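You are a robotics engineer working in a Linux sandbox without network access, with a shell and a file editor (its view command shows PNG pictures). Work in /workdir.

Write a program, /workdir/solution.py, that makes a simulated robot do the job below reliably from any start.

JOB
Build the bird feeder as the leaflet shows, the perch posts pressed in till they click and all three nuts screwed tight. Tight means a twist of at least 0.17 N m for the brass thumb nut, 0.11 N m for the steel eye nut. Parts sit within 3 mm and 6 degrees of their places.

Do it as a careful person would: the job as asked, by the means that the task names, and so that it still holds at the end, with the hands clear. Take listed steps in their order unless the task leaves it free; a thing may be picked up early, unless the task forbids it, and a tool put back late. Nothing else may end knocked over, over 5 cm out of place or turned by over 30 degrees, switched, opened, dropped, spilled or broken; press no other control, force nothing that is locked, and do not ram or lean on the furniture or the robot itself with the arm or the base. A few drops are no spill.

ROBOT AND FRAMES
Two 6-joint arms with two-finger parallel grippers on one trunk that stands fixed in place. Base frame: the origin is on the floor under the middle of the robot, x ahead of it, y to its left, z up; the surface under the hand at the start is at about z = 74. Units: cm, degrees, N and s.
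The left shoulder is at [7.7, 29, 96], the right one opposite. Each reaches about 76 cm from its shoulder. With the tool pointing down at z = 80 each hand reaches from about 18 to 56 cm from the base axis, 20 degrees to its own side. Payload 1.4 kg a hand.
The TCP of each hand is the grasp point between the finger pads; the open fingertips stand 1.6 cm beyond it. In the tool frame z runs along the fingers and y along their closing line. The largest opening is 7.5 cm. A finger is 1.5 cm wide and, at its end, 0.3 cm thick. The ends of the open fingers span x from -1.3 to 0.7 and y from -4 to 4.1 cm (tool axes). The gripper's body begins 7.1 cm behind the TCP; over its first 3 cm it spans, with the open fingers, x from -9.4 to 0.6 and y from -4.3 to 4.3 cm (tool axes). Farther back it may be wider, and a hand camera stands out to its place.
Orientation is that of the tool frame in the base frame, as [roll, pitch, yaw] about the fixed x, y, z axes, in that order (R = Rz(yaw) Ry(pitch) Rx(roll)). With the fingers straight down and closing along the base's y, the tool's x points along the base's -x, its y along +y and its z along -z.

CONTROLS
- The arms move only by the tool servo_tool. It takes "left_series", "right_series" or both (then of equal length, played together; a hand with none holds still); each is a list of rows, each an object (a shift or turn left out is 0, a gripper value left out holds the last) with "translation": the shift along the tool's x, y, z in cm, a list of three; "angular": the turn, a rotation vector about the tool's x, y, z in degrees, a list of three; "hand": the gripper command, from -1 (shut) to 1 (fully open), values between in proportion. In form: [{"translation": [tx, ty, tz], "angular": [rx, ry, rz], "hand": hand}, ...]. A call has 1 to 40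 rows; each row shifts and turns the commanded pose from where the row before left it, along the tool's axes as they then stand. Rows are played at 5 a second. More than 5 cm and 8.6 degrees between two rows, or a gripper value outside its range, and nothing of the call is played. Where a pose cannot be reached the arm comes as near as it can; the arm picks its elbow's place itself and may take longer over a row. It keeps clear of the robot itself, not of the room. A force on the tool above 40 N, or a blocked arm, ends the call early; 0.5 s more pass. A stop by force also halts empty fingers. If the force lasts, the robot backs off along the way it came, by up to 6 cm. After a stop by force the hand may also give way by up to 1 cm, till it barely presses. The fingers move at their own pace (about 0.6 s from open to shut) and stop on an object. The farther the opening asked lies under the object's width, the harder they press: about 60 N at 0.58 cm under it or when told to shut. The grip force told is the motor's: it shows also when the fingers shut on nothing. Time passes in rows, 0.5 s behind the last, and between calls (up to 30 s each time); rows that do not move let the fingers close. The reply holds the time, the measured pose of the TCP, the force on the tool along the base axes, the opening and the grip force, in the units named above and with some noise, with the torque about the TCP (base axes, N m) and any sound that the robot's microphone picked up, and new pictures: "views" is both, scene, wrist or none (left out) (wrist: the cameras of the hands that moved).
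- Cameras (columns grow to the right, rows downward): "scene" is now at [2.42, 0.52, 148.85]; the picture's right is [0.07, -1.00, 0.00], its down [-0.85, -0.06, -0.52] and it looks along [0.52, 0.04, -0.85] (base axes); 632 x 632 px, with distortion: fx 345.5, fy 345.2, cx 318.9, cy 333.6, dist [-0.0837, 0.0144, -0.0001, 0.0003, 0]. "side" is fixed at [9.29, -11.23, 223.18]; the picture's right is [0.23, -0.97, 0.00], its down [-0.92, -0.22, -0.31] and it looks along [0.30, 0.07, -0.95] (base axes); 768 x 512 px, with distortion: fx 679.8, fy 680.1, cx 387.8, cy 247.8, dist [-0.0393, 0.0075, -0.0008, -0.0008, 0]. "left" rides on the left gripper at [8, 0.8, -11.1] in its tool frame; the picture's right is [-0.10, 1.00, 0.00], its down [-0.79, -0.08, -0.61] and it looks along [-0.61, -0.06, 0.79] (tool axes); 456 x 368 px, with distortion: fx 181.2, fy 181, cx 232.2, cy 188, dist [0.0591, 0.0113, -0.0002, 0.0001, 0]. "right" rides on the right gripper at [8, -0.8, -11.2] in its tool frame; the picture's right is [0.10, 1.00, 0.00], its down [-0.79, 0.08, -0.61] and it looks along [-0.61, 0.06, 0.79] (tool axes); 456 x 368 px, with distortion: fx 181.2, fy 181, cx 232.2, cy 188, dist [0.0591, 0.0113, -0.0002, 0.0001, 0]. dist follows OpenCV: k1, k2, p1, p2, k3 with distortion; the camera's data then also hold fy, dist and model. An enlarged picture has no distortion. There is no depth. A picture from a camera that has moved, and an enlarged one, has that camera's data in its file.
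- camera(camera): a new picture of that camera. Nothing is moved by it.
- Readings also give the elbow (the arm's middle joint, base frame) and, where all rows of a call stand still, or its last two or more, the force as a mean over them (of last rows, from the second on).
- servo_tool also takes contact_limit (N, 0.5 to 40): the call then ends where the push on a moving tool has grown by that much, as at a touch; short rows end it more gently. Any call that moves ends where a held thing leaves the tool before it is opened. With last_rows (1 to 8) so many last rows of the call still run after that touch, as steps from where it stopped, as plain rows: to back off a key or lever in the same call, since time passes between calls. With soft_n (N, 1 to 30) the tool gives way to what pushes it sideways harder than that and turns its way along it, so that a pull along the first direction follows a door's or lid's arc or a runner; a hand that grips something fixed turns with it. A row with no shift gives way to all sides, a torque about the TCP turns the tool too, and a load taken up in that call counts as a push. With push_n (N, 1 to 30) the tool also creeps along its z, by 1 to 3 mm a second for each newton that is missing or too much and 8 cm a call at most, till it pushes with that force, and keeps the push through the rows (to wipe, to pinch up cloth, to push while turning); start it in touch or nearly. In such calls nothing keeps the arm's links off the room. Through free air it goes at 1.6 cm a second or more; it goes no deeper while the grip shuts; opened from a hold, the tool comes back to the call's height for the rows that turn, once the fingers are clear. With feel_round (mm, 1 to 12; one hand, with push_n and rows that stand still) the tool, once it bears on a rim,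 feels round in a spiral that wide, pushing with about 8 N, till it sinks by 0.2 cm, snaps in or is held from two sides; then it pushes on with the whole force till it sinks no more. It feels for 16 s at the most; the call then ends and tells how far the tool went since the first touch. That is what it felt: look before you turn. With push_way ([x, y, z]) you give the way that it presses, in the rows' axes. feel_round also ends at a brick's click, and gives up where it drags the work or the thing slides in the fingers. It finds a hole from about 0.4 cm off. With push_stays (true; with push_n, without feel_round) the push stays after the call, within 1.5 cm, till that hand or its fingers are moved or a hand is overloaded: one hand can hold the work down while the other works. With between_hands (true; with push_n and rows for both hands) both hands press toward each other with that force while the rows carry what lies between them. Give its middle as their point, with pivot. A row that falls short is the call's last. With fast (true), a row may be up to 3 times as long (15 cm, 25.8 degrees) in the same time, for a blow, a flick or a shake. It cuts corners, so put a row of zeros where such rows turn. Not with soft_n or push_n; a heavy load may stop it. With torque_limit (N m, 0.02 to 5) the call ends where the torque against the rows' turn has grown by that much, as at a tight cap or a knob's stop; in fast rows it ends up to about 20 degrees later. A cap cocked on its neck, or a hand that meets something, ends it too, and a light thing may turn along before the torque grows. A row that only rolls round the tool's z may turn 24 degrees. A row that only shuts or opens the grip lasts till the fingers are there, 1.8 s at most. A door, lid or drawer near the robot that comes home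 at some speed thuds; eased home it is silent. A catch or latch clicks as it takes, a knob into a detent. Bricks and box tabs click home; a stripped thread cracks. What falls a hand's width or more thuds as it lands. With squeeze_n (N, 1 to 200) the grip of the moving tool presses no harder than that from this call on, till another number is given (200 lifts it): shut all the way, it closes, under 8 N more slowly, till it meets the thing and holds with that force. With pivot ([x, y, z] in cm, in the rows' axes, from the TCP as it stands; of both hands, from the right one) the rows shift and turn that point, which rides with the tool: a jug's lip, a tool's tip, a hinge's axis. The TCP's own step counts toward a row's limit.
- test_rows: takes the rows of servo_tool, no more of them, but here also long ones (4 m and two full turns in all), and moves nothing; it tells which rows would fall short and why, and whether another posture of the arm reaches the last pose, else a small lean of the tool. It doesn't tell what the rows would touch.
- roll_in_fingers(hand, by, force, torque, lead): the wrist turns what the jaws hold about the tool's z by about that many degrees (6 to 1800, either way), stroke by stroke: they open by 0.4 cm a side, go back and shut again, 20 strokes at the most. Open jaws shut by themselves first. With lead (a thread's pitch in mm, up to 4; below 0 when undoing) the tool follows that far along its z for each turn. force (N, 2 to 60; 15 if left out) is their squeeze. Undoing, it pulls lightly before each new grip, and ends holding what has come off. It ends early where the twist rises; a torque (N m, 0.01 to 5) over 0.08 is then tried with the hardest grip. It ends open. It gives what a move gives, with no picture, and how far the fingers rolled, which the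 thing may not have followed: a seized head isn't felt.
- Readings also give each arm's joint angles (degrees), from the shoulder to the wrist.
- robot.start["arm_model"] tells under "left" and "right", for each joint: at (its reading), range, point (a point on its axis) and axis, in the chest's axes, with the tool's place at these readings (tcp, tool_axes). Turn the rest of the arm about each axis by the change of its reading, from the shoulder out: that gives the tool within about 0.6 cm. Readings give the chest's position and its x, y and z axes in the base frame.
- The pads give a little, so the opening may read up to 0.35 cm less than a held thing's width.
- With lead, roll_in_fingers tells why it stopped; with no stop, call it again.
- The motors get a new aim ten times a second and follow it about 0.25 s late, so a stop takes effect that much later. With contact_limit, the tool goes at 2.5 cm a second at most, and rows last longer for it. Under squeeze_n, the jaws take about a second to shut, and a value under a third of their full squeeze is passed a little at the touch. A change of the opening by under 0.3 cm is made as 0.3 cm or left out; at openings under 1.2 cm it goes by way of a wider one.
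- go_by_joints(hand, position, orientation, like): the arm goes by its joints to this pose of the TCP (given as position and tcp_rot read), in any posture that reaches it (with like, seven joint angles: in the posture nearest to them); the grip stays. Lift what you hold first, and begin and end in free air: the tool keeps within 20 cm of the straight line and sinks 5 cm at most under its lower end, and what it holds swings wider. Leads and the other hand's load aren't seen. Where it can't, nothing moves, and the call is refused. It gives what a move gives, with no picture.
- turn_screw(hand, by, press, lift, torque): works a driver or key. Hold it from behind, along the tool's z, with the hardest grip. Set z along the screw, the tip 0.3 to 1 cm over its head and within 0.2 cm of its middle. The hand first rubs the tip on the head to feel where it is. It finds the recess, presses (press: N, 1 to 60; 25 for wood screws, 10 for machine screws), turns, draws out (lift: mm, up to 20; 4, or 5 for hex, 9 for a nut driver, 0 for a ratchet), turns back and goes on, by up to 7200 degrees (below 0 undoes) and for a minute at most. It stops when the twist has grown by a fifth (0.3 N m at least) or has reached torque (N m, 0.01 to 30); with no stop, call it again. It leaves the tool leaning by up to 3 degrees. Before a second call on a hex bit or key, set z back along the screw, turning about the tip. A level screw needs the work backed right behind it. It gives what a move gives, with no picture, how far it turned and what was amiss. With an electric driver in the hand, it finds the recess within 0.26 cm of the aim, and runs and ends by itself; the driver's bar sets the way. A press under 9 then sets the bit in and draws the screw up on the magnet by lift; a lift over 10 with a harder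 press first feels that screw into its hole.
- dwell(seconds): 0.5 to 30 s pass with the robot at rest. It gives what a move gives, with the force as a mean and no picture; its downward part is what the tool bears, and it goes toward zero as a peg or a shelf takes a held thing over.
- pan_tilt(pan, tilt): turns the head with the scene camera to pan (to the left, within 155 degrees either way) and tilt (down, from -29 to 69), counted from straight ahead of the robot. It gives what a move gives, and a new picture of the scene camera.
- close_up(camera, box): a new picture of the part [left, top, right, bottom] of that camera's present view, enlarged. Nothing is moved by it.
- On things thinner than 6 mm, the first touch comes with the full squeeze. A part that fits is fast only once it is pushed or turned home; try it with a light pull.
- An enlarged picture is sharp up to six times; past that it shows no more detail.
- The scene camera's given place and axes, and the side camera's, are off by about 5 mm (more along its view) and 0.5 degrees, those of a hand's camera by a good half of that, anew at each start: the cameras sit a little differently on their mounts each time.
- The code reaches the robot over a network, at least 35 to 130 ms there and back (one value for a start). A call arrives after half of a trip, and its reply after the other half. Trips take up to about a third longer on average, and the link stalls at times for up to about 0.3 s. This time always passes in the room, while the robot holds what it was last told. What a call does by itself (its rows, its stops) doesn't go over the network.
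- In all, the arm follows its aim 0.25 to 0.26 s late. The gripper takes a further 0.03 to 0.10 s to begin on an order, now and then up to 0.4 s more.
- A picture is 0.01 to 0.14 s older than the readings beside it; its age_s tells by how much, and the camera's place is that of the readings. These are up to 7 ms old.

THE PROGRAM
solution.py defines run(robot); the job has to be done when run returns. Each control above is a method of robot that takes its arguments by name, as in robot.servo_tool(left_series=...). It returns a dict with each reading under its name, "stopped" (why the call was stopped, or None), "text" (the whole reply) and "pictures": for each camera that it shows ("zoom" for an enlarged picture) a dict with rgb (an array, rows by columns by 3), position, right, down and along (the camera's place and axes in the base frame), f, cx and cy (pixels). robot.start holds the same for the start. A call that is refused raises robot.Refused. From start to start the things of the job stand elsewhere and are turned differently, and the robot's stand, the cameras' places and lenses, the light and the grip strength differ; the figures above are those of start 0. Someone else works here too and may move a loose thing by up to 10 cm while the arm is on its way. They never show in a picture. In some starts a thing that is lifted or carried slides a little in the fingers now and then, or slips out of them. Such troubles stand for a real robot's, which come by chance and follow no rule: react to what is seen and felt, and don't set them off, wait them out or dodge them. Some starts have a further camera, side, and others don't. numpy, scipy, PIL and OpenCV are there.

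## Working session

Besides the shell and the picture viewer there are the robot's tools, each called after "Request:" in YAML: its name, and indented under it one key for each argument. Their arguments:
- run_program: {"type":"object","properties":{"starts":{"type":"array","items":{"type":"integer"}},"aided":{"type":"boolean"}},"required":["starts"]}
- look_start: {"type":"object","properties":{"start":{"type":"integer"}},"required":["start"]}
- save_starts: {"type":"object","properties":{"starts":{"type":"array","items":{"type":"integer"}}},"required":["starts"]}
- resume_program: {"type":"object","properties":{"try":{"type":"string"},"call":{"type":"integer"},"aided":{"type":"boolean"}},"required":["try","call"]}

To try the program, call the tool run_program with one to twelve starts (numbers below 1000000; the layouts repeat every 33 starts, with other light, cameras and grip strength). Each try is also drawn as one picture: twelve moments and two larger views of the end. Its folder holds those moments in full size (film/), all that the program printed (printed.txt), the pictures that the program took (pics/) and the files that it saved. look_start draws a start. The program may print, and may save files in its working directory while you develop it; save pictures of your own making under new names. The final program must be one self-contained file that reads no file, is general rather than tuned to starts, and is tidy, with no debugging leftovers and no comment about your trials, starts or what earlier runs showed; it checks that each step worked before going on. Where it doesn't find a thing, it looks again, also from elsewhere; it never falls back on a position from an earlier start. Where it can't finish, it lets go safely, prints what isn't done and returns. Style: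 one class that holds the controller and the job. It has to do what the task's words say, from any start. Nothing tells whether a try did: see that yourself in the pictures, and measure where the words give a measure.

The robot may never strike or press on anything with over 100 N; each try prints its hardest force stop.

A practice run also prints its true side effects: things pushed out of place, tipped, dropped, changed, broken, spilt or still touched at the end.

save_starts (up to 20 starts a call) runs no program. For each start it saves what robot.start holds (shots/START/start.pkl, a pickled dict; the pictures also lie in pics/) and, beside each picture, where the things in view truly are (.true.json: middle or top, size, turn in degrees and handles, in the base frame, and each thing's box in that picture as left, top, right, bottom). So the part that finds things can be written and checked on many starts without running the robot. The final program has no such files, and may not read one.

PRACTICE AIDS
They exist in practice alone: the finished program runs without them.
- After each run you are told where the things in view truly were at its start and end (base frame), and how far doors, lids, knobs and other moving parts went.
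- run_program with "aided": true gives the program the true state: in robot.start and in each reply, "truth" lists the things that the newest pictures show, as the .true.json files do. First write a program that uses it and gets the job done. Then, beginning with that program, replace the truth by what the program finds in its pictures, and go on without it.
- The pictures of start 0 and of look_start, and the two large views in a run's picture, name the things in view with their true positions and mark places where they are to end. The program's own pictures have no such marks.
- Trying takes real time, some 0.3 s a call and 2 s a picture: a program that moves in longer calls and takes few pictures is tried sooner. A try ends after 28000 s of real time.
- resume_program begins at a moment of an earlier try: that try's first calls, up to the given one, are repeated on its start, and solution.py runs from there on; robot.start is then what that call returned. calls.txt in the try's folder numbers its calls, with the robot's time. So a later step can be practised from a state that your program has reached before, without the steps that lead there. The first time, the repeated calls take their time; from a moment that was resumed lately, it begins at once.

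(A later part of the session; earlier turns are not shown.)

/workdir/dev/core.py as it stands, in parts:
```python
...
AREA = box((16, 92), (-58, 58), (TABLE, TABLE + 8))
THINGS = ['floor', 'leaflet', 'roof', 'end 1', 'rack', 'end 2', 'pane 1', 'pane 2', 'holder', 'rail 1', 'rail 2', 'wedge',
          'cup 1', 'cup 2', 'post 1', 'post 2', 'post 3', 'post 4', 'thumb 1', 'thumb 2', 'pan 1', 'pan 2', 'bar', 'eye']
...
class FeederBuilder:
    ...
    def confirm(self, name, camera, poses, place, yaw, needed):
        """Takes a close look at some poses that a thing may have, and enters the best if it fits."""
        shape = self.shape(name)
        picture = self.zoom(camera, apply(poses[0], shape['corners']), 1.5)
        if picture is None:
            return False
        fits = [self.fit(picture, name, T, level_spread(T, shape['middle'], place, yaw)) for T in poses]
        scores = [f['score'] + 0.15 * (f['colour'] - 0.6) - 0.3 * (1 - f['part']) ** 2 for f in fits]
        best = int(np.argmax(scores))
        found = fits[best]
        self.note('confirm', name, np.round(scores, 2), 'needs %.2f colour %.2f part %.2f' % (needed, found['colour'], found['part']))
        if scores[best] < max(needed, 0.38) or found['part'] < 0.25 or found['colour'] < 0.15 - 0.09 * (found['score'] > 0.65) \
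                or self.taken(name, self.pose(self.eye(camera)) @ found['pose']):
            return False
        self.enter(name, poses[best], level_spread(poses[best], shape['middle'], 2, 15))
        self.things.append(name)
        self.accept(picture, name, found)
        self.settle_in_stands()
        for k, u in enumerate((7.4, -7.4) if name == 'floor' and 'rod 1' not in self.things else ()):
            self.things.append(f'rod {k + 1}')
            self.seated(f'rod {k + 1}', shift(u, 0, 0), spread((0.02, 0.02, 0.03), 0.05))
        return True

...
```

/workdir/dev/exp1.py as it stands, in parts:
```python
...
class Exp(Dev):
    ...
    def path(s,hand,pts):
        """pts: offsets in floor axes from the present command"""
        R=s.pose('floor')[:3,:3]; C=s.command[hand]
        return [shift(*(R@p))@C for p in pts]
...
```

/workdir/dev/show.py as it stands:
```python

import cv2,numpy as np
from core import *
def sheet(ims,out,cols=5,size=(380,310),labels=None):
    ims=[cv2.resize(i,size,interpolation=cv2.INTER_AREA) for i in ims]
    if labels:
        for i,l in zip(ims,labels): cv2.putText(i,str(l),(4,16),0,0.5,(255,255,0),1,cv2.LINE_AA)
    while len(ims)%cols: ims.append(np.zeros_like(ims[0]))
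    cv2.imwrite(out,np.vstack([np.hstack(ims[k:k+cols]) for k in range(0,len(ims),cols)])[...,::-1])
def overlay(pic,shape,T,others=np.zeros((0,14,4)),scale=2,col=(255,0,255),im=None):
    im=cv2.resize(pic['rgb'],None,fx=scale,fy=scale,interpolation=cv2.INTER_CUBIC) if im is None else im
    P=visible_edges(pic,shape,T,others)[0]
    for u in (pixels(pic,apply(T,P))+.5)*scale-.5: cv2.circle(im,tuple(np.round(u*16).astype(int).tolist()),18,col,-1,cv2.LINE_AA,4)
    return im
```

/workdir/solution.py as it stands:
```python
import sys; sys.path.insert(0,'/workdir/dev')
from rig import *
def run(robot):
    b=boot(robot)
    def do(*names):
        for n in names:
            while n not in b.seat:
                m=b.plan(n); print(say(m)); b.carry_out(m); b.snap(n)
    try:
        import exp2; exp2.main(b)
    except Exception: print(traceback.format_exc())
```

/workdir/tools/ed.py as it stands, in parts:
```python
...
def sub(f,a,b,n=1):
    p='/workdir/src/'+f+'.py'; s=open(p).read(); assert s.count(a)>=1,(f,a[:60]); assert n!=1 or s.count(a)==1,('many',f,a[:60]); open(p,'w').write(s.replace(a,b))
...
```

```bash
cd /workdir && cat src/55_fit_in.py
```

```text
    # ------------------------------------------------------------ fitting parts in

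    def mates(self, name, place):
        """For each foot of a part at its place, the fitted part that it meets there."""
        others = [n for n in self.seat if kind(n) == MATES.get(kind(name))]
        return [min(others, key=lambda n: np.linalg.norm(self.seat[n][:2, 3] - foot[:2]))
                for foot in apply(place, PLACES[kind(name)].feet) if others]

    def followed(self, name, place):
        """A place on the floor, shifted and turned as the parts that it meets sit within their play."""
        mouths = apply(place, PLACES[kind(name)].feet + PLACES[kind(name)].rises[0] * UP)
        off = np.array([apply(self.value[n] @ inv(self.seat[n]), p) - p for n, p in zip(self.mates(name, place), mouths)])
        if not len(off):
            return place
        arm = mouths - mouths.mean(0)
        yaw = np.cross(arm, off)[:, 2].sum() / ((arm ** 2).sum() + 1)
        return shift(*np.clip(off.mean(0), -0.25, 0.25)) @ place @ turn(2, yaw / DEG)

    def over(self, name, place, height=0.0):
        """The tool pose that holds a part some way above a place on the floor."""
        return self.pose('floor') @ shift(0, 0, height) @ self.followed(name, place) @ inv(self.value[name])

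    def offsets(self, name, place):
        """How far the feet of a part are from where they belong: sideways, and each one's height."""
        feet = PLACES[kind(name)].feet
        off = apply(inv(self.pose('floor')) @ self.pose(name), feet) - apply(self.followed(name, place), feet)
        self.note('offsets', off.ravel())
        return np.linalg.norm(off[:, :2], axis=1).max(), off[:, 2]

    def sight(self, camera, name, place):
        """Takes close looks at a part over its place, and at what it meets there."""
        T, feet = self.pose(name), PLACES[kind(name)].feet
        others = ['floor'] + sorted(set(self.mates(name, place))) + ['bar'] * (kind(name) == 'thumb')
        seen = [self.inspect(camera, name, others, 2.5)]
        for foot in apply(T, feet) if camera in SIDE and np.ptp(feet[:, 0]) > 13 else []:
            ray = apply(inv(self.pose(self.eye(camera))), foot)
            if np.abs(ray[:2]).max() < 0.9 * ray[2]:
                picture = self.zoom(camera, [foot], 3.0)
                seen.append([self.refit(picture, n) for n in others + [name]][-1])
        return any(seen) or seen[0]

    def watch(self, hand, name, place):
        """Follows the floor and a part at its place; a long part is also looked at from the head."""
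        self.follow('floor')
        long = np.ptp(PLACES[kind(name)].feet[:, 0]) > 13
        seen = [self.sight(camera, name, place) for camera in ['scene'] * int(long) + [hand]]
        return any(seen) or seen[-1]

    def bring_over(self, hand, place, clear):
        """Carries a part to `clear` above the height at which it first meets its place."""
        name = self.held(hand)
        rise = PLACES[kind(name)].rises[0]
        self.park(OTHER[hand])
        self.follow('floor')
        self.hover(hand, self.over(name, place), rise + np.array([4, 2.5, 1.5]))
        self.follow('floor')
        self.look_around(hand)
        self.inspect(hand, name, sorted(set(self.mates(name, place))), 4)
        self.insist(self.glide(hand, self.over(name, place, rise + clear + 0.2), 1.5))
        self.sight('scene', name, place)
        self.sight(hand, name, place)

    def probe(self, hand, place, rise, stir, twist=0.0):
        """Lowers a part a little past the height `rise` above its place, stirring it as widely as given (cm,
        degrees).  True if it felt no rim."""
        name, depth = self.held(hand), min(rise - 0.13, 0.8)

        def sunk():
            return rise - self.offsets(name, place)[1].mean()

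        level, axis = shift(0, 0, sunk()) @ self.command[hand], self.value[name]
        shares = np.linspace(0, 1, 20 if stir or twist else 4)
        phases = self.rng.uniform(0, 7) + np.arange(len(shares)) * 60 * DEG
        way = [shift(stir * r * np.cos(a), stir * r * np.sin(a), z) @ level @ axis @ turn(2, twist * r * np.sin(a)) @ inv(axis)
               for r, a, z in zip(0.25 + 0.75 * shares, phases, -0.5 * shares)]
        self.insist(self.play({hand: [shift(0, 0, 0.1) @ level] + way + [shift(0, 0, -0.6) @ level]}))
        for _ in range(3):
            if self.reply[hand + '_force'][2] > 3.5 or sunk() > depth - 0.08:
                break
            self.insist(self.slide(hand, (sunk() - depth - 0.05) * UP, 0.15))
        self.note('probed', round(sunk(), 2), self.reply[hand + '_force'], self.reply[hand + '_ft_torque'])
        return sunk() - 0.025 * max(self.reply[hand + '_force'][2], 0) > depth - 0.18

    def lead_in(self, hand, place, rise, clear, on_rod):
        """Lowers a part into the mouth of a hole or groove, or onto a rod, `rise` above its place.  While
        it bears on the rim, it is lifted and tried again, each time a little farther aside; a part that
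        already rides on a rod is turned about it instead."""
        name = self.held(hand)
        reach = max(np.abs(PLACES[kind(name)].feet).max(), 4)
        inward = -0.06 * np.sign(place[1, 3]) * (kind(name) == 'pane')    # the groove's inner lip slopes into it
        for attempt in range(12):
            x, y, yaw = self.rng.normal(0, 0.022 * attempt * (attempt > 1), 3)
            if on_rod:
                T = self.pose(name)
                yaw = heading((inv(T) @ self.pose('floor') @ place)[:2, 0]) + 10 * yaw
                self.insist(self.glide(hand, shift(0, 0, rise + clear - self.offsets(name, place)[1].mean()) @ T @ turn(2, yaw) @ inv(self.value[name])))
                felt_in = self.probe(hand, place, rise, 0, 3 * (attempt > 0))
            else:
                aim = shift(x, y + inward, 0) @ place @ turn(2, 0.5 * yaw / reach / DEG)
                self.home_in(hand, lambda: self.over(name, aim, rise + clear), 0.13, 3)
                felt_in = self.probe(hand, place, rise, 0.3 * (attempt % 3 < 2))
            if felt_in:
                self.watch(hand, name, place)
                aside, heights = self.offsets(name, place)
                if heights.max() < rise - 0.25 and np.ptp(heights) < 0.7 and aside < 0.7:
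                    return
            self.insist(self.slide(hand, (rise + clear + 0.1 - self.offsets(name, place)[1].min()) * UP, 0.45))
            self.watch(hand, name, place)
        raise Trouble(f'{name} does not go in')

    def lower(self, hand, place, height):
        """Takes a part that has been led in down to some height above its place; where it sticks, it is
        eased off and set square."""
        name, sticks = self.held(hand), 0
        for most in [1.5] + [4] * 12:
            left = self.offsets(name, place)[1].mean() - height
            if left < 0.25:
                return
            stopped = self.slide(hand, -min(left, most) * self.pose('floor')[:3, 2], 0.5, contact_limit=7)
            self.note('lowered', stopped, self.reply[hand + '_force'])
            if self.offsets(name, place)[1].mean() - height < 0.25 + 0.2 * bool(stopped) and left < 1.5:
                return
            if stopped:
                self.insist(self.slide(hand, 0.4 * UP, 0.4))
                self.watch(hand, name, place)
                self.insist(self.nudge(hand, self.over(name, place, self.offsets(name, place)[1].mean()), 0.3))
            else:
                self.follow('floor')
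                self.inspect('scene' if kind(name) == 'pane' else hand, name, ['floor'], 2.5)
            aside, heights = self.offsets(name, place)
            sticks += bool(stopped)
            if sticks > 4 or np.ptp(heights) > 1 or aside > 0.7:
                break
        raise Trouble(f'{name} jams')

    def fit_in(self, hand, target):
        """Puts the part that a hand holds into the feeder, at a pose in the room, and checks its seat."""
        name, clicks = self.held(hand), self.clicks
        place, rises = inv(self.pose('floor')) @ target, PLACES[kind(name)].rises
        seat = self.nearest_alike(name, min(self.free_places(name), key=lambda T: apart(T, place)[0]), place)
        if kind(name) in NUTS:
            return self.start_nut(hand, seat)
        clear = 0.65 if kind(name) == 'pane' else 0.3
        self.bring_over(hand, place, clear)
        for rise, below in zip(rises, rises[1:] + [-0.3]):
            self.lead_in(hand, place, rise, clear, rise < rises[0])
            self.lower(hand, place, below + 0.4)
        self.let_go(hand, 'floor')
        self.lift(hand)
        self.check_seat(hand, name, seat)
        self.seated(name, seat, spread((0.06, 0.06, 0.04), 0.3))
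        if kind(name) == 'post' and self.clicks > clicks:
            self.fast.add(name)

    def check_seat(self, hand, name, seat):
        """Makes sure that a part that was let go has sunk into its place."""
        seen = [self.watch(hand, name, seat)]
        for again in (True, False):
            aside, heights = self.offsets(name, seat)
            there = aside < 0.45 and heights.max() < 0.45 and tilt(inv(seat) @ self.value[name]) < 9
            self.note('left at', seen, there)
            if there and (True in seen or not (again or False in seen)):
                return
            if again:
                self.park(hand)
                self.loosen(name, spread((0.1, 0.1, 0.2), 1.5))
                seen.append(self.sight('scene', name, seat))
        if True not in seen:
            self.forget(name)
        raise Trouble(f'{name} does not sit in its place')

    # ------------------------------------------------------------ posts and nuts

    def press_post(self, name):
        """Takes a post from above and presses it down till it clicks."""
        G = (shift(0, 0, 3.1) @ turn(2, np.arange(0, 360, 15))[:, None] @ turn(1, 180 + np.arange(-30, 31, 5))).reshape(-1, 4, 4)
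        move = self.best_hold(name, (G, np.full(len(G), 1.59), 3 * (1 + G[:, 2, 2])), self.obstacles([name]))
        if not move:
            raise Trouble(f'{name} is out of reach')
        hand, clicks = move['hand'], self.clicks
        self.close_on(move)
        start = self.command[hand]
        for _ in range(16):
            stopped = self.slide(hand, -0.35 * UP, 0.18)
            self.note('press', self.reading[hand][:3, 3], self.reply[hand + '_force'], self.clicks - clicks)
            if self.clicks > clicks or stopped or self.reply[hand + '_force'][2] > 34:
                break
        self.play({hand: straight(self.command[hand], start, 0.7)})
        self.grip(hand, 3.0)
        self.lift(hand)
        if self.clicks > clicks:
            self.fast.add(name)
        elif self.setbacks < 2:
            raise Trouble(f'{name} does not click')

    def stroke(self, hand, name, place, G):
        """The widest stroke that a hand can make about a nut's place at the grasp G: gives the place turned
        to the middle of the stroke, and half its span."""
        tools = self.pose('floor') @ shift(0, 0, 0.3) @ place @ turn(2, np.arange(0, 360, 5)) @ G
        fingers, body = self.clearances(hand, tools, WRENCH[kind(name)][0], self.obstacles([name]))
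        runs = run_lengths((joint_room(self.angles_for(hand, tools)) > 4) & (fingers > 0.03) & (body > 0.5))
        runs *= joint_room(self.angles_for(hand, shift(0, 0, 3.3) @ tools)) > 2    # it comes and leaves at the start
        half = 2.5 * (runs.max() - 1)
        return place @ turn(2, 5 * runs.argmax() - half), half

    def swing(self, hand, name, place, G, angle, heights, pace, **options):
        """Takes the tool round a nut's place to an angle, and from one height to another, in rows of `pace`
        degrees.  Gives whether a twist stopped it, and how far it turned clockwise."""
        axis = self.pose('floor') @ self.followed(name, place)

        def now():
            return heading((inv(axis) @ self.pose(hand) @ inv(G))[:2, 0])

        start = now()
        count = 2 + int(abs(angle - start) / pace)
        way = [self.commanded(hand, axis @ shift(0, 0, z) @ turn(2, a) @ G)
               for a, z in zip(np.linspace(start, angle, count)[1:], np.linspace(*heights, count)[1:])]
        stopped = self.play({hand: way}, fast=pace > 5, **options)
        self.note('swung', stopped, round(start), round(now()), self.reply[hand + '_force'], self.reply[hand + '_ft_torque'], self.width[hand])
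        if stopped and 'torque' not in stopped:
            raise Trouble(stopped)
        return bool(stopped), start - now()

    def start_nut(self, hand, seat):
        """Sets the nut that a hand holds on its thread and gives it a first stroke."""
        name = self.held(hand)
        rise = PLACES[kind(name)].rises[0]
        place, half = self.stroke(hand, name, seat, inv(self.value[name]))
        if half < 45:
            raise Trouble(f'there is no room to turn {name}')
        self.bring_over(hand, place @ turn(2, half), 0.2)
        for attempt in range(7):
            aim = shift(*self.rng.normal(0, 0.025 * attempt, 2)) @ place @ turn(2, half)
            self.home_in(hand, lambda: self.over(name, aim, rise + 0.2), 0.07)
            self.sight(hand, name, place)
            self.home_in(hand, lambda: self.over(name, aim, rise + 0.15), 0.08, 2)
            self.insist(self.slide(hand, (rise - 0.5 - self.offsets(name, place)[1][0]) * UP, 0.15))
            self.watch(hand, name, place)
            if self.offsets(name, place)[0] < 0.25:
                self.swing(hand, name, place, inv(self.value[name]), -half, (rise - 0.4, rise - 0.45), 8, torque_limit=0.15)
                self.watch(hand, name, place)
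                aside, (height,) = self.offsets(name, place)
                if aside < 0.25 and height < rise - 0.1:
                    break
                self.swing(hand, name, place, inv(self.value[name]), half, (height, rise + 0.2), 8)
            self.insist(self.slide(hand, (rise + 0.3 - self.offsets(name, place)[1][0]) * UP, 0.3))
        else:
            raise Trouble(f'{name} does not find its thread')
        G = inv(self.value[name])
        seat = shift(*seat[:3, 3]) @ turn(2, heading((inv(self.pose('floor')) @ self.pose(name))[:2, 0]))
        self.seat[name] = seat
        self.enter(name, shift(0, 0, height) @ self.followed(name, seat), spread((0.04, 0.04, 0.1), (0.4, 0.4, 4)), 'floor')
        self.grip(hand, WRENCH[kind(name)][0])
        self.swing(hand, name, place, G, half, (height, height + 0.5), 22)
        self.lift(hand)

    def tighten(self, name):
        """Turns a nut down its thread with quick strokes till it bears, and then slowly till it is tight."""
        opening, pinch, twist = WRENCH[kind(name)]
        leans = {lean: shift(0, 0, pinch) @ turn(1, 180 + lean) @ shift(0.1, 0, -1) for lean in (0, 10, -10, 20, -20)}
        hand, lean, place, half = max(((h, lean, *self.stroke(h, name, self.seat[name], G)) for h in SIDE for lean, G in leans.items()),
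                                      key=lambda option: option[3] - 0.8 * abs(option[1]))
        self.note('stroke', hand, lean, half)
        if half < 55:
            raise Trouble(f'there is no room to turn {name}')
        G, bears = leans[lean], name in self.fast

        def height():
            return self.offsets(name, place)[1][0]

        def start():
            """The fingers take the eye square: by the faces of its ring, or by its rim."""
            return half - (half - heading((inv(place) @ self.value[name])[:2, 0])) % 90 * (name == 'eye')

        def tool():
            return self.pose('floor') @ self.followed(name, place) @ shift(0, 0, height()) @ turn(2, half) @ G

        self.park(OTHER[hand])
        self.hover(hand, tool(), (5, 4, 3), opening)
        self.look_around(hand)
        self.watch(hand, name, place)
        self.insist(self.glide(hand, tool(), 1.0))
        self.swing(hand, name, place, G, start(), (height(), height()), 22)
        for _ in range(int(2400 / half)):
            if self.watch(hand, name, place) is False and not self.inspect('scene', name):
                raise Trouble(f'{name} is not on its thread')
            z, stops = height() - 0.12 * (height() > 0.55), 0
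            self.grip(hand, 0, 50 if bears else 15)
            if bears:
                turned, end = 0, max(start() - 60, -half)
                while bears and stops < 3:
                    bears, more = self.swing(hand, name, place, G, end, (z, z), 3, torque_limit=twist)
                    turned, stops = turned + more, stops + bears * (1 + (more < 2.5))
            else:
                bears, turned = self.swing(hand, name, place, G, -half, (z, z - PITCH * half / 180), 22, torque_limit=0.15)
            self.value[name] = self.value[name] @ shift(0, 0, -PITCH * turned / 360) @ turn(2, -turned)
            self.loosen(name, spread((0.02, 0.02, 0.05), (0.3, 0.3, 4)))
            self.grip(hand, opening)
            self.swing(hand, name, place, G, half if stops >= 3 else start(), (height(), height()), 22)
            if stops >= 3:
                self.fast.add(name)
                return self.lift(hand)
        raise Trouble(f'{name} does not get tight')
```

```bash
cd /workdir && cat src/60_room.py src/70_job.py; cat tools/mk.py tools/build.py; cat dev/exp2.py | head -80
```

```text
    # ------------------------------------------------------------ making room

    def loose_parts(self, sort=None):
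        return [n for n in self.things if kind(n) in PLACES and n not in self.seat and sort in (None, kind(n))]

    def lanes(self, name, ways):
        """For some ways to drag the floor or the rack: what lies in each lane, and what it costs to clear it."""
        outline = self.footprint(name, self.pose(name))[:, 0]
        blockers, costs = [[] for _ in ways], np.zeros(len(ways))
        for other in [n for n in self.things if self.parent[n] is None and n != name]:
            footprint = self.footprint(other, self.pose(other))[:, 0]
            needed = min(1.2, gaps_between(outline, footprint)[0] - 0.15)
            for k in np.flatnonzero(gaps_between(outline, footprint, ways[:, :2]) < needed):
                blockers[k].append(other)
                costs[k] += dict(holder=3.5, roof=4, end=4, floor=np.inf, rack=np.inf, leaflet=np.inf).get(kind(other), 2)
        for k, way in enumerate(ways):
            if min(cv2.pointPolygonTest(self.table, (float(x), float(y)), True) for x, y in outline + way[:2]) < -3.5:
                costs[k] = np.inf
        return blockers, costs

    def handle(self, name, way):
        """The best hold to drag the floor or the rack by: on itself, or on a part that stands in it."""
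        best, middle = None, self.pose(name)[:3, 3]
        for part in [n for n in self.group(name) if kind(n) in (name, 'pan', 'end', 'pane')]:
            bottom = middle[2] + (HOLLOW[name] if part == name else self.shape(name)['size'][2])
            G, widths, costs = grasps(part, [ground_under(self.pose(part), bottom)])
            lever = np.abs(np.cross((self.pose(part) @ G)[:, :3, 3] - middle, unit(way))[:, 2])
            move = self.best_hold(part, (G, widths, costs + 0.2 * lever), self.obstacles([name] * (part == name)), True, way)
            if move and (not best or move['cost'] < best['cost']):
                best = move
        return best

    def drag(self, name, way, blockers=()):
        """Slides the floor or the rack over the table, once the things in its lane are out of the way."""
        goal, outline = self.pose(name)[:3, 3] + way, self.footprint(name, self.pose(name))
        lane = cv2.convexHull(np.vstack([outline, outline + np.float32(way[:2])]))
        for other in blockers:
            self.set_aside(other, [lane])
        move = self.handle(name, way)
        self.note('drag', name, way, move and (move['name'], move['hand'], move['cost']))
        if not move:
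            raise Trouble(f'there is no hold on the {name}')
        hand = move['hand']
        self.close_on(move)
        for _ in range(12):
            left, before = (goal - self.pose(name)[:3, 3]) * [1, 1, 0], self.pose(hand)[:3, 3]
            if np.linalg.norm(left) < 0.8:
                break
            stopped = self.slide(hand, left * min(1, 4 / np.linalg.norm(left)), 0.8)
            self.value[name] = shift(*(self.pose(hand)[:3, 3] - before) * [1, 1, 0]) @ self.value[name]
            self.loosen(name, 0.3 * self.slack(name))
            self.follow(name)
            self.note('dragged', self.pose(name)[:3, 3], heading(self.pose(name)[:2, 0]), self.reply[hand + '_force'])
            self.insist(stopped)
            if np.linalg.norm((goal - self.pose(name)[:3, 3])[:2]) > np.linalg.norm(left) - 0.3:
                break
        self.glide(hand, self.pose(hand))
        self.grip(hand, max(move['opening'], 1.25))
        self.lift(hand)
        self.follow(name)

    def set_aside(self, name, lanes=()):
        """Moves a loose thing to a free spot on the table, off some lanes."""
        hand = self.parent[name] if self.parent[name] in SIDE else None
        if name == 'holder':
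            self.home.setdefault(name, self.pose(name))
        for rest in rests(name)[1::-1] if kind(name) == 'post' else self.ways_to_rest(name):
            goal = self.table_goal(name, rest, False, lanes)
            target = hand and self.destination(hand, goal)
            if target is not None:
                return self.put_down(hand, target)
            move = not hand and self.move_to(name, goal)
            if move:
                return self.carry_out(move)
        raise Trouble(f'there is no place to put {name}')

    def ease(self, stand, ways, trouble, rate):
        """Drags the floor or the rack along the way that lessens trouble() most, if one is worth its
        length (at some rate) and the clearing of its lane.  True if it did."""
        self.follow(stand)
        T, (blockers, costs) = self.value[stand], self.lanes(stand, ways)
        costs += 1.5 + rate * np.linalg.norm(ways, axis=1)
        least, best = trouble(), None
        for k in np.argsort(costs):
            if costs[k] < least - 5 * rate:
                self.value[stand] = shift(*ways[k]) @ T
                cost = costs[k] + trouble()
                self.value[stand] = T
                if cost < least - 2 * rate and self.handle(stand, ways[k]):
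                    least, best = cost, k
        if best is not None:
            self.home.update({stand: T} if stand == 'rack' and stand not in self.home else {})
            self.drag(stand, ways[best], blockers[best])
        return best is not None

    def centre_floor(self):
        """Slides the floor to where both hands reach all of it."""
        def awkward():
            x, y = self.pose('floor')[:2, 3]
            return 0.9 * max(x - 41, 0) + 0.25 * max(abs(y) - 4, 0)

        self.ease('floor', box(range(0, -30, -1), range(-13, 14, 2), (0,)), awkward, 0.03)

    def bring_floor_in_reach(self, name):
        """Slides the floor if the hands can hardly put a part into it where it stands."""
        if self.placing_cost(name) > 5.5:
            self.ease('floor', box((0, 3, -3, -6, -9, -13, -17, -21), (0, 4, -4, 8, -8), (0,))[1:], lambda: 2 * min(self.placing_cost(name), 20), 0.2)

    def make_way(self, name):
        """Shifts what keeps the hands from a part: a loose thing beside it, or else the rack."""
        def trouble():
            move = self.move_to(name, self.fitting_goal(name), 9) if kind(name) == 'pane' else self.can_take(name)
            return move['cost'] if move else np.inf

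        outline = self.footprint(name, self.pose(name))
        for other in [n for n in self.loose_parts() + ['holder'] if n in self.things and n != name and self.parent[n] is None]:
            if gaps_between(outline[:, 0], self.footprint(other, self.pose(other))[:, 0])[0] < 10 and kind(name) != 'pane' \
                    and not self.can_take(name) and self.can_take(name, [other]) and self.can_take(other):
                return self.set_aside(other, [cv2.convexHull(np.vstack([outline + np.float32(p) for p in circle(6, corners=8)]))])
        ways = box((0, -1.5, -3, -5, -7.5, -10, -13, -16, -19), (0, 3, -3, 6, -6, 10, -10), (0,))[1:]
        near_rack = 'rack' in self.things and gaps_between(outline[:, 0], self.footprint('rack', self.pose('rack'))[:, 0])[0] < 14
        if not (near_rack and self.ease('rack', ways, trouble, 0.25)):
            raise Trouble(f'{name} is out of reach')

    def fetch_from_behind(self):
        """Brings forward the parts that the feeder would bar the hands from, once it stands tall."""
        tall = [solid for sort in ('end', 'roof') for T in PLACES[sort].poses for solid in self.solids_at(sort, self.pose('floor') @ T)]
        gone = self.loose_parts('end') + self.loose_parts('pane')
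        for name in [n for n in self.loose_parts() if n not in gone]:
            later = self.can_take(name, gone, tall)
            if not later or later['cost'] > 3:
                now = self.can_take(name)
                if now and (not later or later['cost'] > now['cost'] + 2):
                    self.set_aside(name)

    def put_back(self):
        """Returns the rack and the holder to where they stood."""
        for name in sorted(self.home, reverse=True):
            way = (self.home[name] - self.pose(name))[:3, 3] * [1, 1, 0]
            if np.linalg.norm(way) < 3.7 and apart(self.home[name], self.nearest_alike(name, self.pose(name), self.home[name]))[1] < 15:
                continue
            if name == 'rack':
                ways = np.array([way - short * unit(way) for short in (0, 1.5, 3)])
                k = next((k for k in range(3) if self.handle(name, ways[k])), 0)
                self.drag(name, ways[k], self.lanes(name, ways)[0][k] and ['holder'])
            else:
                spots = [shift(x, y) @ self.home[name] @ T for x in (0, -1, -2) for y in (0, 1.5, -1.5) for T in alike(name)]
                room = self.room_map([name], blind=False)
                move = self.move_to(name, self.resting_goal(spots, [apart(T, self.home[name])[0] - 3 * min(self.room_at(room, name, T), 1) for T in spots]))
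                if not move:
                    raise Trouble('the holder cannot be put back')
                self.carry_out(move)

    # ------------------------------------------------------------ the job

    def begin(self):
        """Parks the arms and finds the things from the head."""
        self.insist(self.play({h: self.joint_way(h, [PARK]) for h in SIDE}))
        self.lens['scene'] = self.call('pan_tilt', pan=0, tilt=58)['pictures']['scene']
        self.enter('scene', camera_pose(self.lens['scene']), spread((0.5, 0.5, 0.9), 0.5))
        for _ in range(3):
            picture = self.survey()
            self.learn_table(picture)
            self.search(picture, THINGS)
            self.note('survey', picture)
            if 'floor' in self.things:
                return self.learn_extent(picture)
        raise Trouble('the floor is not to be seen')

    def learn_hands(self):
        """Lets each hand look at the table, which tells the errors of its readings."""
        for hand, s in SIDE.items():
            self.travel(hand, shift(30, 22 * s, 96) @ turn(2, -25 * s) @ turn(1, 165), 7.5)
            self.look_around(hand)
            self.learn_fingers(hand)
            self.look_around(hand)
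            self.park(hand)

    def install(self, sort):
        """Takes one more part of a kind into the feeder, if need be by way of the table."""
        for name in filter(None, map(self.held, SIDE)):
            if self.destination(self.carrier(name), self.fitting_goal(name)) is None and tilt(self.pose(name)) > 45 and sort != 'post':
                self.hand_over(self.carrier(name))
            return self.deliver(name, self.fitting_goal(name))
        if not self.loose_parts(sort):
            self.hunt([n for n in THINGS if kind(n) == sort and n not in self.seat])
        names = sorted(self.loose_parts(sort), key=lambda n: (self.parent[n] != 'floor', self.pose(n)[0, 3] * (-1 if sort == 'pane' else 1)))
        self.bring_floor_in_reach(names[0])
        for _ in range(7):
            move = next(filter(None, map(self.plan, names[:1] if sort == 'pane' else names)), None)
            self.note('move', move)
            if not move:
                self.make_way(names[0])
                continue
            self.carry_out(move)
            if move['goal']['fits']:
                return
            names = [move['name']]
        raise Trouble(f'{names[0]} cannot be brought to its place')

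    def fasten(self, name):
        if name in self.seat:
            (self.press_post if kind(name) == 'post' else self.tighten)(name)

    def get_clear(self, hand):
        """After a setback: frees a hand from what it touches, and keeps in it only what is safely held."""
        name = self.held(hand)
        if name and self.has_slipped(hand):
            self.forget(name)
        elif name and kind(name) in NUTS and min(self.offsets(name, T)[0] + self.offsets(name, T)[1][0] for T in self.free_places(name)) < 0.8:
            self.let_go(hand, 'floor')
        if not self.held(hand) and self.reply[hand + '_finger_force'] > 5:
            self.grip(hand, min(self.width[hand] + 1.2, 7.5))
        if np.abs(self.angles[hand] - PARK).max() > 3:
            self.lift_out(hand)

    def recover(self, keep):
        """Puts things in order after a setback.  A part that is held is put down, unless `keep` is its kind."""
        for hand in SIDE:
            self.get_clear(hand)
        self.take_stock()
        for name in filter(None, map(self.held, SIDE)):
            if kind(name) != keep:
                self.set_aside(name)

    def persist(self, task, *arguments, tries=8):
        """Does a task; after each setback it recovers and tries again."""
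        for self.setbacks in range(tries):
            try:
                if self.setbacks:
                    again = task == self.install and (self.setbacks % 2 or arguments == ('pane',))
                    self.recover(arguments[0] if again else None)
                task(*arguments)
                self.note('snap', task.__name__, arguments)
                return
            except (Trouble, ArithmeticError, LookupError, ValueError, cv2.error) as trouble:
                self.note('setback', trouble)
                last = trouble
        raise Trouble(last)

    def attempt(self, task, *arguments):
        """Does a task that the feeder can do without; if it fails, only puts things in order."""
        try:
            self.persist(task, *arguments, tries=4)
        except Trouble as trouble:
            print('Left undone:', trouble)
            self.persist(self.recover, None)

    def assemble(self):
        """Goes through the leaflet's steps, leaving out what is done."""
        for sort in PLACES:
            if self.free_places(sort) and sort in ('post', 'end'):
                self.attempt(self.centre_floor if sort == 'post' else self.fetch_from_behind)
            for _ in range(2 * len(PLACES[sort].poses)):
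                for name in [n for n in self.seat if kind(n) == sort and sort in FASTENED and n not in self.fast]:
                    self.persist(self.fasten, name)
                if self.free_places(sort):
                    self.persist(self.install, sort)
            if sort == 'thumb' and 'eye' not in self.fast:    # the second nut may have eased the first
                self.persist(self.fasten, next(n for n in self.seat if kind(n) == sort))

    def undone(self):
        """What is still missing of the job, in words."""
        missing = [f'{len(self.free_places(sort))} x {sort} not fitted' for sort in PLACES if self.free_places(sort)]
        return missing + [f'{n} not fastened' for n in self.seat if kind(n) in FASTENED and n not in self.fast]

    def wind_up(self):
        """Sets down what is held and takes both hands away, as far as that can be done."""
        for hand in SIDE:
            with contextlib.suppress(Trouble):
                self.get_clear(hand)
                if self.held(hand):
                    self.set_aside(self.held(hand))
            with contextlib.suppress(Trouble):
                self.park(hand)

    def build(self):
        try:
            self.begin()
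            self.persist(self.learn_hands)
            for _ in range(2):
                if self.undone():
                    self.assemble()
                    self.persist(self.take_stock)
        except Trouble as trouble:
            print('Stopped:', trouble)
        self.wind_up()
        if self.home:
            with contextlib.suppress(Trouble):
                self.attempt(self.put_back)
            self.wind_up()
        print('Not done: ' + '; '.join(self.undone()) if self.undone() else 'The bird feeder is built.')


def run(robot):
    FeederBuilder(robot).build()
#!/usr/bin/env python3
"""mk.py RUN CALL 'body' -> writes a dev solution.py"""
import sys,subprocess,textwrap
snap='' if sys.argv[1]=='-' else ",'/workdir/runs/%s/snap%04d.pkl'"%(sys.argv[1],int(sys.argv[2]))
open('/workdir/solution.py','w').write('''import sys; sys.path.insert(0,'/workdir/dev')
from rig import *
def run(robot):
    b=boot(robot%s)
    def do(*names):
        for n in names:
            while n not in b.seat:
                m=b.plan(n); print(say(m)); b.carry_out(m); b.snap(n)
    try:
%s
    except Exception: print(traceback.format_exc())
'''%(snap,textwrap.indent(sys.argv[3],' '*8)))
subprocess.run(['python3','/workdir/tools/build.py'],cwd='/workdir')
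import glob,sys
src=''.join(open(f).read() for f in sorted(glob.glob('/workdir/src/*.py')))
open(sys.argv[1] if len(sys.argv)>1 else '/workdir/dev/core.py','w').write(src)
from rig import *
def relay_test(b,name):
    try:
        m=b.relayed_move(name); print(say(m))
        if not m: return
        b.pick(m); b.snap('picked'); b.hand_over(m['hand']); b.snap('relayed')
        b.set_aside(name); print('SET',b.pose(name)[:3,2:].T)
    except Trouble as t:
        b.note('setback',t); b.persist(b.recover,None)
def touch(b,hand,cases):
    s=SIDE[hand]; b.park(OTHER[hand])
    room=b.room_map([],blind=False)
    for lab,R,w in cases:
        T=np.array([shift(x,y,0)@turn(2,a)@turn(1,180)@R for x in range(24,60,3) for y in range(-45,46,3) for a in range(0,360,20)])
        balls=np.vstack([CARRIAGE_BALLS,MOTOR_BALLS[hand],FINGER_BALLS+np.c_[0*FINGER_BALLS[:,0],w/2*np.sign(FINGER_BALLS[:,1]),0*FINGER_BALLS[:,:2]]])
        low=(apply(T[0],balls[:,:3])[:,2]-balls[:,3]).min()
        T=shift(0,0,TABLE-low+2)@T
        T=T[(joint_room(b.angles_for(hand,T))>10)&(joint_room(b.angles_for(hand,shift(0,0,-3)@T))>8)]
        ob=b.obstacles()
        g=np.minimum(*b.clearances(hand,shift(0,0,0)@T,w,[(a-[0,0,0],c+[0,0,3],moved_solids(shift(0,0,3),p)) for a,c,p in ob]+ob))
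        rm=room[T[:,0,3].astype(int),T[:,1,3].astype(int)+100]
        k=np.argmax(np.minimum(g,1.9)*10+np.minimum(rm,8)); print(lab,'spot',T[k][:3,3],g[k],rm[k])
        if g[k]<1.5: continue
        b.travel(hand,T[k],w); b.look_around(hand); b.look_around(hand)
        for i in range(16):
            b.slide(hand,-0.3*UP,0.15); P=b.pose(hand); F=np.array(b.reply[hand+'_force']); M=np.array(b.reply[hand+'_ft_torque'])
            n=P[2,:3]
            if i>2 or F[2]>3: print('  ',lab,'h %.2f'%(P[2,3]-TABLE),'model %.2f'%-(balls[:,:3]@n-balls[:,3]).min(),'n',n,'F',F,'lever',P[:3,:3].T@np.cross(F,M)/max(F@F,1)*100)
            if F[2]>9: break
        b.slide(hand,3*UP,1)
def main(b):
    b.begin(); b.persist(b.learn_hands)
    relay_test(b,'eye')
    lying=[n for n in b.loose_parts('post') if tilt(b.pose(n))>20]
    for n in lying[:1]: relay_test(b,n)
    k=int(abs(b.pose('floor')[1,3])*1000)%2
    touch(b,['left','right'][k],[('back50',turn(1,50),0.6),('back65',turn(1,65),4),('cam62',turn(1,-62),2),('side70',turn(0,70),0.0)])
```

```bash
cd /workdir && cat dev/rig.py && cat tmp/dry.py && cat tools/ed.py && nproc && free -g
```

```text
"""dev wrapper: logging, pictures, snapshots for resume"""
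from core import *
import core,sys,pickle,time,os,traceback,glob
from show import overlay
np.set_printoptions(suppress=True,linewidth=200,precision=2)
class Proxy:
    def __init__(s,robot,n=0): s.r=robot; s.n=n; s.start=robot.start; s.Refused=robot.Refused; s.t=robot.start['t']; s.log=open('moves.txt','w',buffering=1); s.w={}; s.w0=time.time()
    def __getattr__(s,k):
        def f(**a):
            w=time.time(); out=getattr(s.r,k)(**a); w=time.time()-w; s.w[k]=s.w.get(k,0)+w; s.n+=1; s.t=out.get('t',s.t)
            if k not in('close_up','test_rows'):
                hs=[h for h in SIDE if h+'_series' in a or a.get('hand')==h]
                s.log.write('%d %.1f (%.1f) %s %s rows%s %s\n'%(s.n,s.t,w,k,{x:v for x,v in a.items() if 'series' not in x},[len(a.get(h+'_series',[])) for h in hs],' '.join('%s p%s F%s M%s w%s f%s'%(h[0],out[h+'_position'],out[h+'_force'],out[h+'_ft_torque'],out[h+'_width'],out[h+'_finger_force']) for h in hs))+''.join('    '+l+'\n' for l in said(out)))
            return out
        return f
def said(r): return [l for l in r['text'].split('\n') if l and not l.startswith(('left_','right_','chest','head','t:')) and 'joints allow' not in l and 'stops so far' not in l]
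class Dev(FeederBuilder):
    k=0; keep=True; most=12; tries=4
    def note(s,*w):
        if w[0]=='fit':
            _,n,p,f=w; s.k+=1
            print('   [%d] %s %s s%.2f n%d part%.2f moved%.2f odd%.0f'%(s.k,p['camera'],n,f['score'],f['count'],f['part'],f['moved'],f.get('odd',0)))
            if s.keep:
                im=p.get('im'); p['im']=overlay(p,s.shape(n),f['pose'],s.screens(p,n),1.5,(255,0,255) if f['score']>0.38 else (255,0,0),im); p.setdefault('k',s.k)
                cv2.imwrite('f%04d.jpg'%p['k'],p['im'][...,::-1])
                if n in s.things and (s.parent[n] in SIDE or s.keep=='all'): pickle.dump(dict(pic={k:p[k] for k in('rgb','f','cx','cy','camera')},view=s.pose(s.eye(p['camera'])),poses={m:s.pose(m) for m in s.things+list(SIDE)},width=dict(s.width),name=n),open('f%04d.pkl'%p['k'],'wb'))
        elif w[0]=='around':
            _,p,sh,f,ap=w; s.k+=1; print('   [%d] %s ALL s%.2f n%d part0.00 moved%.2f odd%.0f'%(s.k,p['camera'],f['score'],f['count'],ap[0],f.get('odd',0)))
            if s.keep: p['im']=overlay(p,sh,f['pose'],NOTHING,1.5,(0,255,255)); p.setdefault('k',s.k); cv2.imwrite('f%04d.jpg'%p['k'],p['im'][...,::-1])
        elif w[0]=='route':
            if w[1]: print('#%d %.0fs carry'%(s.robot.n,s.robot.t),w[1],'RRT' if not w[2] else 'zmax %.0f'%s.tools_at(s.carrier(w[1]),np.array(w[2]))[:,2,3].max())
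        elif w[0]=='snap': s.snap(w[1:])
        elif w[0]=='move': print('#%d %.0fs'%(s.robot.n,s.robot.t),say(w[1]))
        elif w[0]=='setback': print('#%d %.0fs SETBACK'%(s.robot.n,s.robot.t),w[1],[(f.name,f.lineno) for f in traceback.extract_tb(w[1].__traceback__)[1:]] if isinstance(w[1],Trouble) else traceback.format_exc()); s.bad=getattr(s,'bad',0)+1; s.snap('setback'); assert s.bad<s.most and s.setbacks<s.tries,'enough'
        elif w[0]=='offsets':
            if str(w[1])!=getattr(s,'lastoff',''): print('      off',w[1])
            s.lastoff=str(w[1])
        elif w[0]=='hunted':
            M=w[1]; im=M['rgb'].copy(); view=inv(s.pose(s.eye(M['camera'])))
            for n in s.things: overlay(M,s.shape(n),view@s.pose(n),s.screens(M,n),1,im=im)
            cv2.imwrite('hunt%d.jpg'%s.robot.n,im[...,::-1]); print('hunted; missing',[n for n in THINGS if n not in s.things])
        elif w[0]=='survey':
            M=w[1]; im=M['rgb'].copy(); view=inv(s.pose('scene'))
            for n in s.things: overlay(M,s.shape(n),view@s.pose(n),s.screens(M,n),1,im=im)
            cv2.imwrite('survey%d.jpg'%s.robot.n,cv2.resize(im[im.shape[0]//4:im.shape[0]*4//5],None,fx=.6,fy=.6,interpolation=cv2.INTER_AREA)[...,::-1]); print('missing',[n for n in THINGS if n not in s.things])
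        else: print('#%d %.0fs'%(s.robot.n,s.robot.t),*[said({'text':x}) if isinstance(x,str) and '\n' in x else x for x in w])
    def snap(s,tag=''):
        d={k:v for k,v in s.__dict__.items() if k!='robot'}
        d['lens']={c:{k:v for k,v in p.items() if k in('rgb','f','cx','cy','dist')} for c,p in s.lens.items()}; d['reply']={k:v for k,v in s.reply.items() if k!='pictures'}
        pickle.dump(d,open('snap%04d.pkl'%s.robot.n,'wb')); print('SNAP',s.robot.n,tag,'t=%.0f wall %.0f cpu %.0f'%(s.robot.t,time.time()-s.robot.w0,time.process_time()),{k:int(v) for k,v in s.robot.w.items()})
def boot(robot,snap=None):
    sys.stdout=open('out.txt','w',buffering=1)
    if snap is None: return Dev(Proxy(robot))
    b=Dev.__new__(Dev); b.__dict__.update(pickle.load(open(snap,'rb'))); b.robot=Proxy(robot,int(snap[-8:-4])); b.__dict__.setdefault('adrift',set()); b.__dict__.setdefault('mirages',[]); return b
def say(m): return None if m is None else 'MOVE %s %s RELAY cost %.1f w%.1f slant %.0f grasp %s'%(m['name'],m['hand'],m['cost'],m['width'],apart(m['grasp'],m['reach'])[1],m['grasp'][:3,2:].T.ravel()) if m.get('relayed') else 'MOVE %s %s %s cost %.1f w%.1f tilt %.0f slant %.0f to %s grasp at %s'%(m['name'],m['hand'],'fit' if m['goal']['fits'] else 'table',m['cost'],m['width'],180-tilt(m['target']@m['grasp']),apart(m['grasp'],m['reach'])[1],m['target'][:3,3],m['grasp'][:3,3])
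"""kinematic dry run: no pictures"""
import sys; args=sys.argv[1:]; sys.argv=sys.argv[:1]; __name__='x'
exec(open('/workdir/tmp/plan1.py').read())
from rig import say
import traceback
class KR:
    class Refused(Exception): pass
    def __init__(s,b): s.b=b; s.T={h:links(h,PARK)[-1] for h in SIDE}; s.w={h:7.5 for h in SIDE}; s.t=0; s.n=0; s.turned=0; s.pz=0
    def rep(s,stopped=None,text=''):
        r=dict(stopped=stopped,text=text,t=s.t)
        for h in SIDE:
            r.update({h+'_position':s.T[h][:3,3].tolist(),h+'_tcp_rot':Rotation.from_matrix(s.T[h][:3,:3]).as_euler('xyz',degrees=True),h+'_width':s.w[h],h+'_force':[0,0,0],h+'_ft_torque':[0,0,0],h+'_finger_force':0,h+'_joint angles':[0]*7})
        return r
    def go_by_joints(s,**a): return s.rep()
    def servo_tool(s,**a):
        s.n+=1; text=''; st=None; caller=[f.name for f in traceback.extract_stack()]
        for h in SIDE:
            R=a.get(h+'_series',[]); s.t+=0.2*len(R)+0.6*bool(R)
            for r in R:
                k=3 if a.get('fast') else 1
                if np.linalg.norm(r['translation'])>5*k or np.linalg.norm(r['angular'])>8.6*k or not np.isfinite(r['translation']+r['angular']).all(): raise s.Refused('row %s in %s'%(r,caller[-6:]))
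                if 'torque_limit' in a and 'tighten' in caller:
                    s.turned+=abs(r['angular'][2])
                    if s.turned>2000: st='the torque grew'; break
                s.T[h]=s.T[h]@step(np.r_[r['translation'],np.array(r['angular'])*DEG])
                if joint_room(joint_angles(h,s.T[h]))<-6: print('   BEYOND',caller[-6:],joint_angles(h,s.T[h]))
                if 'hand' in r: s.w[h]=3.75*(r['hand']+1) if r['hand']>-1 else s.b.ew
        if 'press_post' in caller and 'close_on' not in caller: text='heard: snap'
        if 'start_nut' in caller: s.turned=0
        return s.rep(st,text)
class Sim(FeederBuilder):
    def out(s,*w): print('  %4.0fs sim %4.0f'%(time.time()-s.t0,s.robot.t),*w,flush=True)
    def note(s,*w):
        if w[0]=='setback': s.out('SETBACK',w[1],[(f.name) for f in traceback.extract_tb(w[1].__traceback__)[1:]] if isinstance(w[1],Trouble) else traceback.format_exc())
        if w[0]=='move' and V: s.out(str(say(w[1])).split(' to ')[0])
        if w[0] in('drag','relay'): s.out(*w[:3 if w[0]=='relay' else 9])
        if w[0]=='route' and w[1] and (V or not w[2]):
            if not w[2]: s.out('carry',w[1],'RRT')
            else: P=s.tools_at(s.carrier(w[1]),np.array(w[2]))[:,:3,3]; s.out('   carry',w[1],'n',len(P),'z %.0f %.0f %.0f'%(P[0,2],P[:,2].max(),P[-1,2]),'xmin %.0f'%P[:,0].min())
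    def inspect(s,c,n,*a,**k): s.pics+=1; return True
    def sight(s,*a): s.pics+=1; return True
    def look_around(s,h): s.pics+=1
    def take_stock(s):
        for h in SIDE: s.park(h)
    def hunt(s,names):
        n=names[0]; t=time.time(); P,bl=s.table_points(); v=s.viewpoints(P); s.out('hunt',n,len(P),bl.sum(),len(v),max(x[2][bl].sum() for x in v),'%.1fs'%(time.time()-t)); s.things.append(n); s.seated(n,s.free_places(n)[0],spread(.1,1)); s.fast.add(n); raise StopIteration
    def install(s,sort):
        try: FeederBuilder.install(s,sort)
        except StopIteration: pass
    def route(s,h,a,g,w,o,l,m):
        t=time.time(); r=FeederBuilder.route(s,h,a,g,w,o,l,m); t=time.time()-t
        if t>1.5: s.out('route %.1fs'%t,m,r is not None,h,np.round(a),np.round(g),s.held(h),[f.name for f in traceback.extract_stack()][-6:-2])
        return r
    def close_on(s,m): s.ew=m['width']-0.05; FeederBuilder.close_on(s,m)
V=args[0]=='v'
for st in map(int,args[V:]):
    b=load(st); b.__class__=Sim; b.t0=time.time(); b.seat={n:b.value[n] for n in b.things if kind(n)=='rod'}; b.robot=KR(b); b.pics=0
    b.call('go_by_joints'); b.command=dict(b.reading)
    b.table=cv2.convexHull(np.vstack([b.footprint(n,b.pose(n)) for n in b.things]+[np.float32([[[max(b.pose('leaflet')[0,3]-46,20),y]] for y in(-36,36)])]))
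    print('START',st,np.round(b.pose('floor')[:2,3]))
    b.begin=lambda:None; b.learn_hands=lambda:None
    b.build(); b.out('calls',b.robot.n,'pics',b.pics)
import re
def sub(f,a,b,n=1):
    p='/workdir/src/'+f+'.py'; s=open(p).read(); assert s.count(a)>=1,(f,a[:60]); assert n!=1 or s.count(a)==1,('many',f,a[:60]); open(p,'w').write(s.replace(a,b))
def func(f,name,new):
    """replace a def (method or function) by new text ('' deletes)"""
    p='/workdir/src/'+f+'.py'; s=open(p).read(); m=re.search(r'^( *)def %s\('%name,s,re.M); assert m,(f,name)
    e=re.compile(r'\n+(?= {0,%d}[^ \n])|\n*\Z'%len(m.group(1))).search(s,m.end())
    open(p,'w').write(s[:m.start()]+new.strip('\n')+s[e.start():] if new else s[:m.start()]+s[e.end():])
2
               total        used        free      shared  buff/cache   available
Mem:               3           0           3           0           0           3
Swap:              0           0           0
```

```bash
cd /workdir && cp -r src tmp/src_ctx7 && python3 - <<'E'
import sys; sys.path.insert(0,'tools')
from ed import *
sub('30_class',"'pane 2', 'holder', 'rail 1', 'rail 2', 'wedge',","'pane 2', 'rail 1', 'rail 2', 'holder', 'wedge',")
sub('35_search',"if scores[best] < max(needed, 0.38) or","if scores[best] < max(needed, 0.55 if name == 'holder' else 0.38) or")
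E
cat tmp/plan1.py | head -40; python3 tools/mk.py - 0 "b.begin(); b.persist(b.learn_hands)"
```

```text
import sys; sys.argv=[sys.argv[0],'q']+sys.argv[1:]; exec(open('/workdir/tmp/det2.py').read().split('ims=[]')[0])
import os
ORDER=['wedge','pan','pan']+['post']*4+['rail']*2+['cup']*2+['end']*2+['pane']*2+['roof','bar','thumb','thumb','eye']
def load(st):
    f=f'/workdir/tmp/state{st}.pkl'
    R=Fake(st); b=FeederBuilder(R)
    if os.path.exists(f): b.__dict__.update(pickle.load(open(f,'rb'))); return b
    b.lens['scene']=R.p; b.enter('scene',camera_pose(R.p),spread((.5,.5,.9),.5))
    for h in SIDE: b.angles[h]=np.array([-95.,-25,115,80,90,0])
    M=b.survey(); b.learn_table(M); b.search(M,THINGS)
    pickle.dump({k:b.__dict__[k] for k in ('value','parent','index','cov','things','angles')},open(f,'wb')); return b
if __name__=='__main__':
  for st in map(int,sys.argv[2:]):
    b=load(st); b.seat={}; out=[]; b.table=cv2.convexHull(np.vstack([b.footprint(n,b.pose(n)) for n in b.things]))
    for i,k in enumerate(ORDER):
        if i==3 or b.pose('floor')[0,3]>50: b.value['floor'][0,3]=min(41,b.pose('floor')[0,3])
        names=[n for n in b.things if kind(n)==k and n not in b.seat]
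        if not names: continue
        t0=time.time(); n=names[0]; s=k
        for step_ in range(3):
            p=b.plan(n)
            if not p: s+=' NONE%s'%np.round(b.pose(n)[:2,3]); break
            sl=apart(p['reach'],p['grasp'])[1]
            s+=' %s%.1f%s'%(p['hand'][0],p['cost'],'/s%.0f'%sl if sl>1 else '')
            if p['goal']['fits']: break
            b.value[n]=p['target']; b.parent[n]=None; s+='>%s'%np.round(p['target'][:2,3])
        T=p['target'] if p and p['goal']['fits'] else b.pose('floor')@b.free_places(n)[0]
        out.append(s+(' (%.0fs)'%(time.time()-t0) if time.time()-t0>3 else ''))
        b.seat[n]=min(b.free_places(n),key=lambda P:apart(b.pose('floor')@P,T)[0]); b.value[n]=b.seat[n]; b.parent[n]='floor'
    print(st,np.round(b.pose('floor')[:2,3]),' | '.join(out),flush=True)
```

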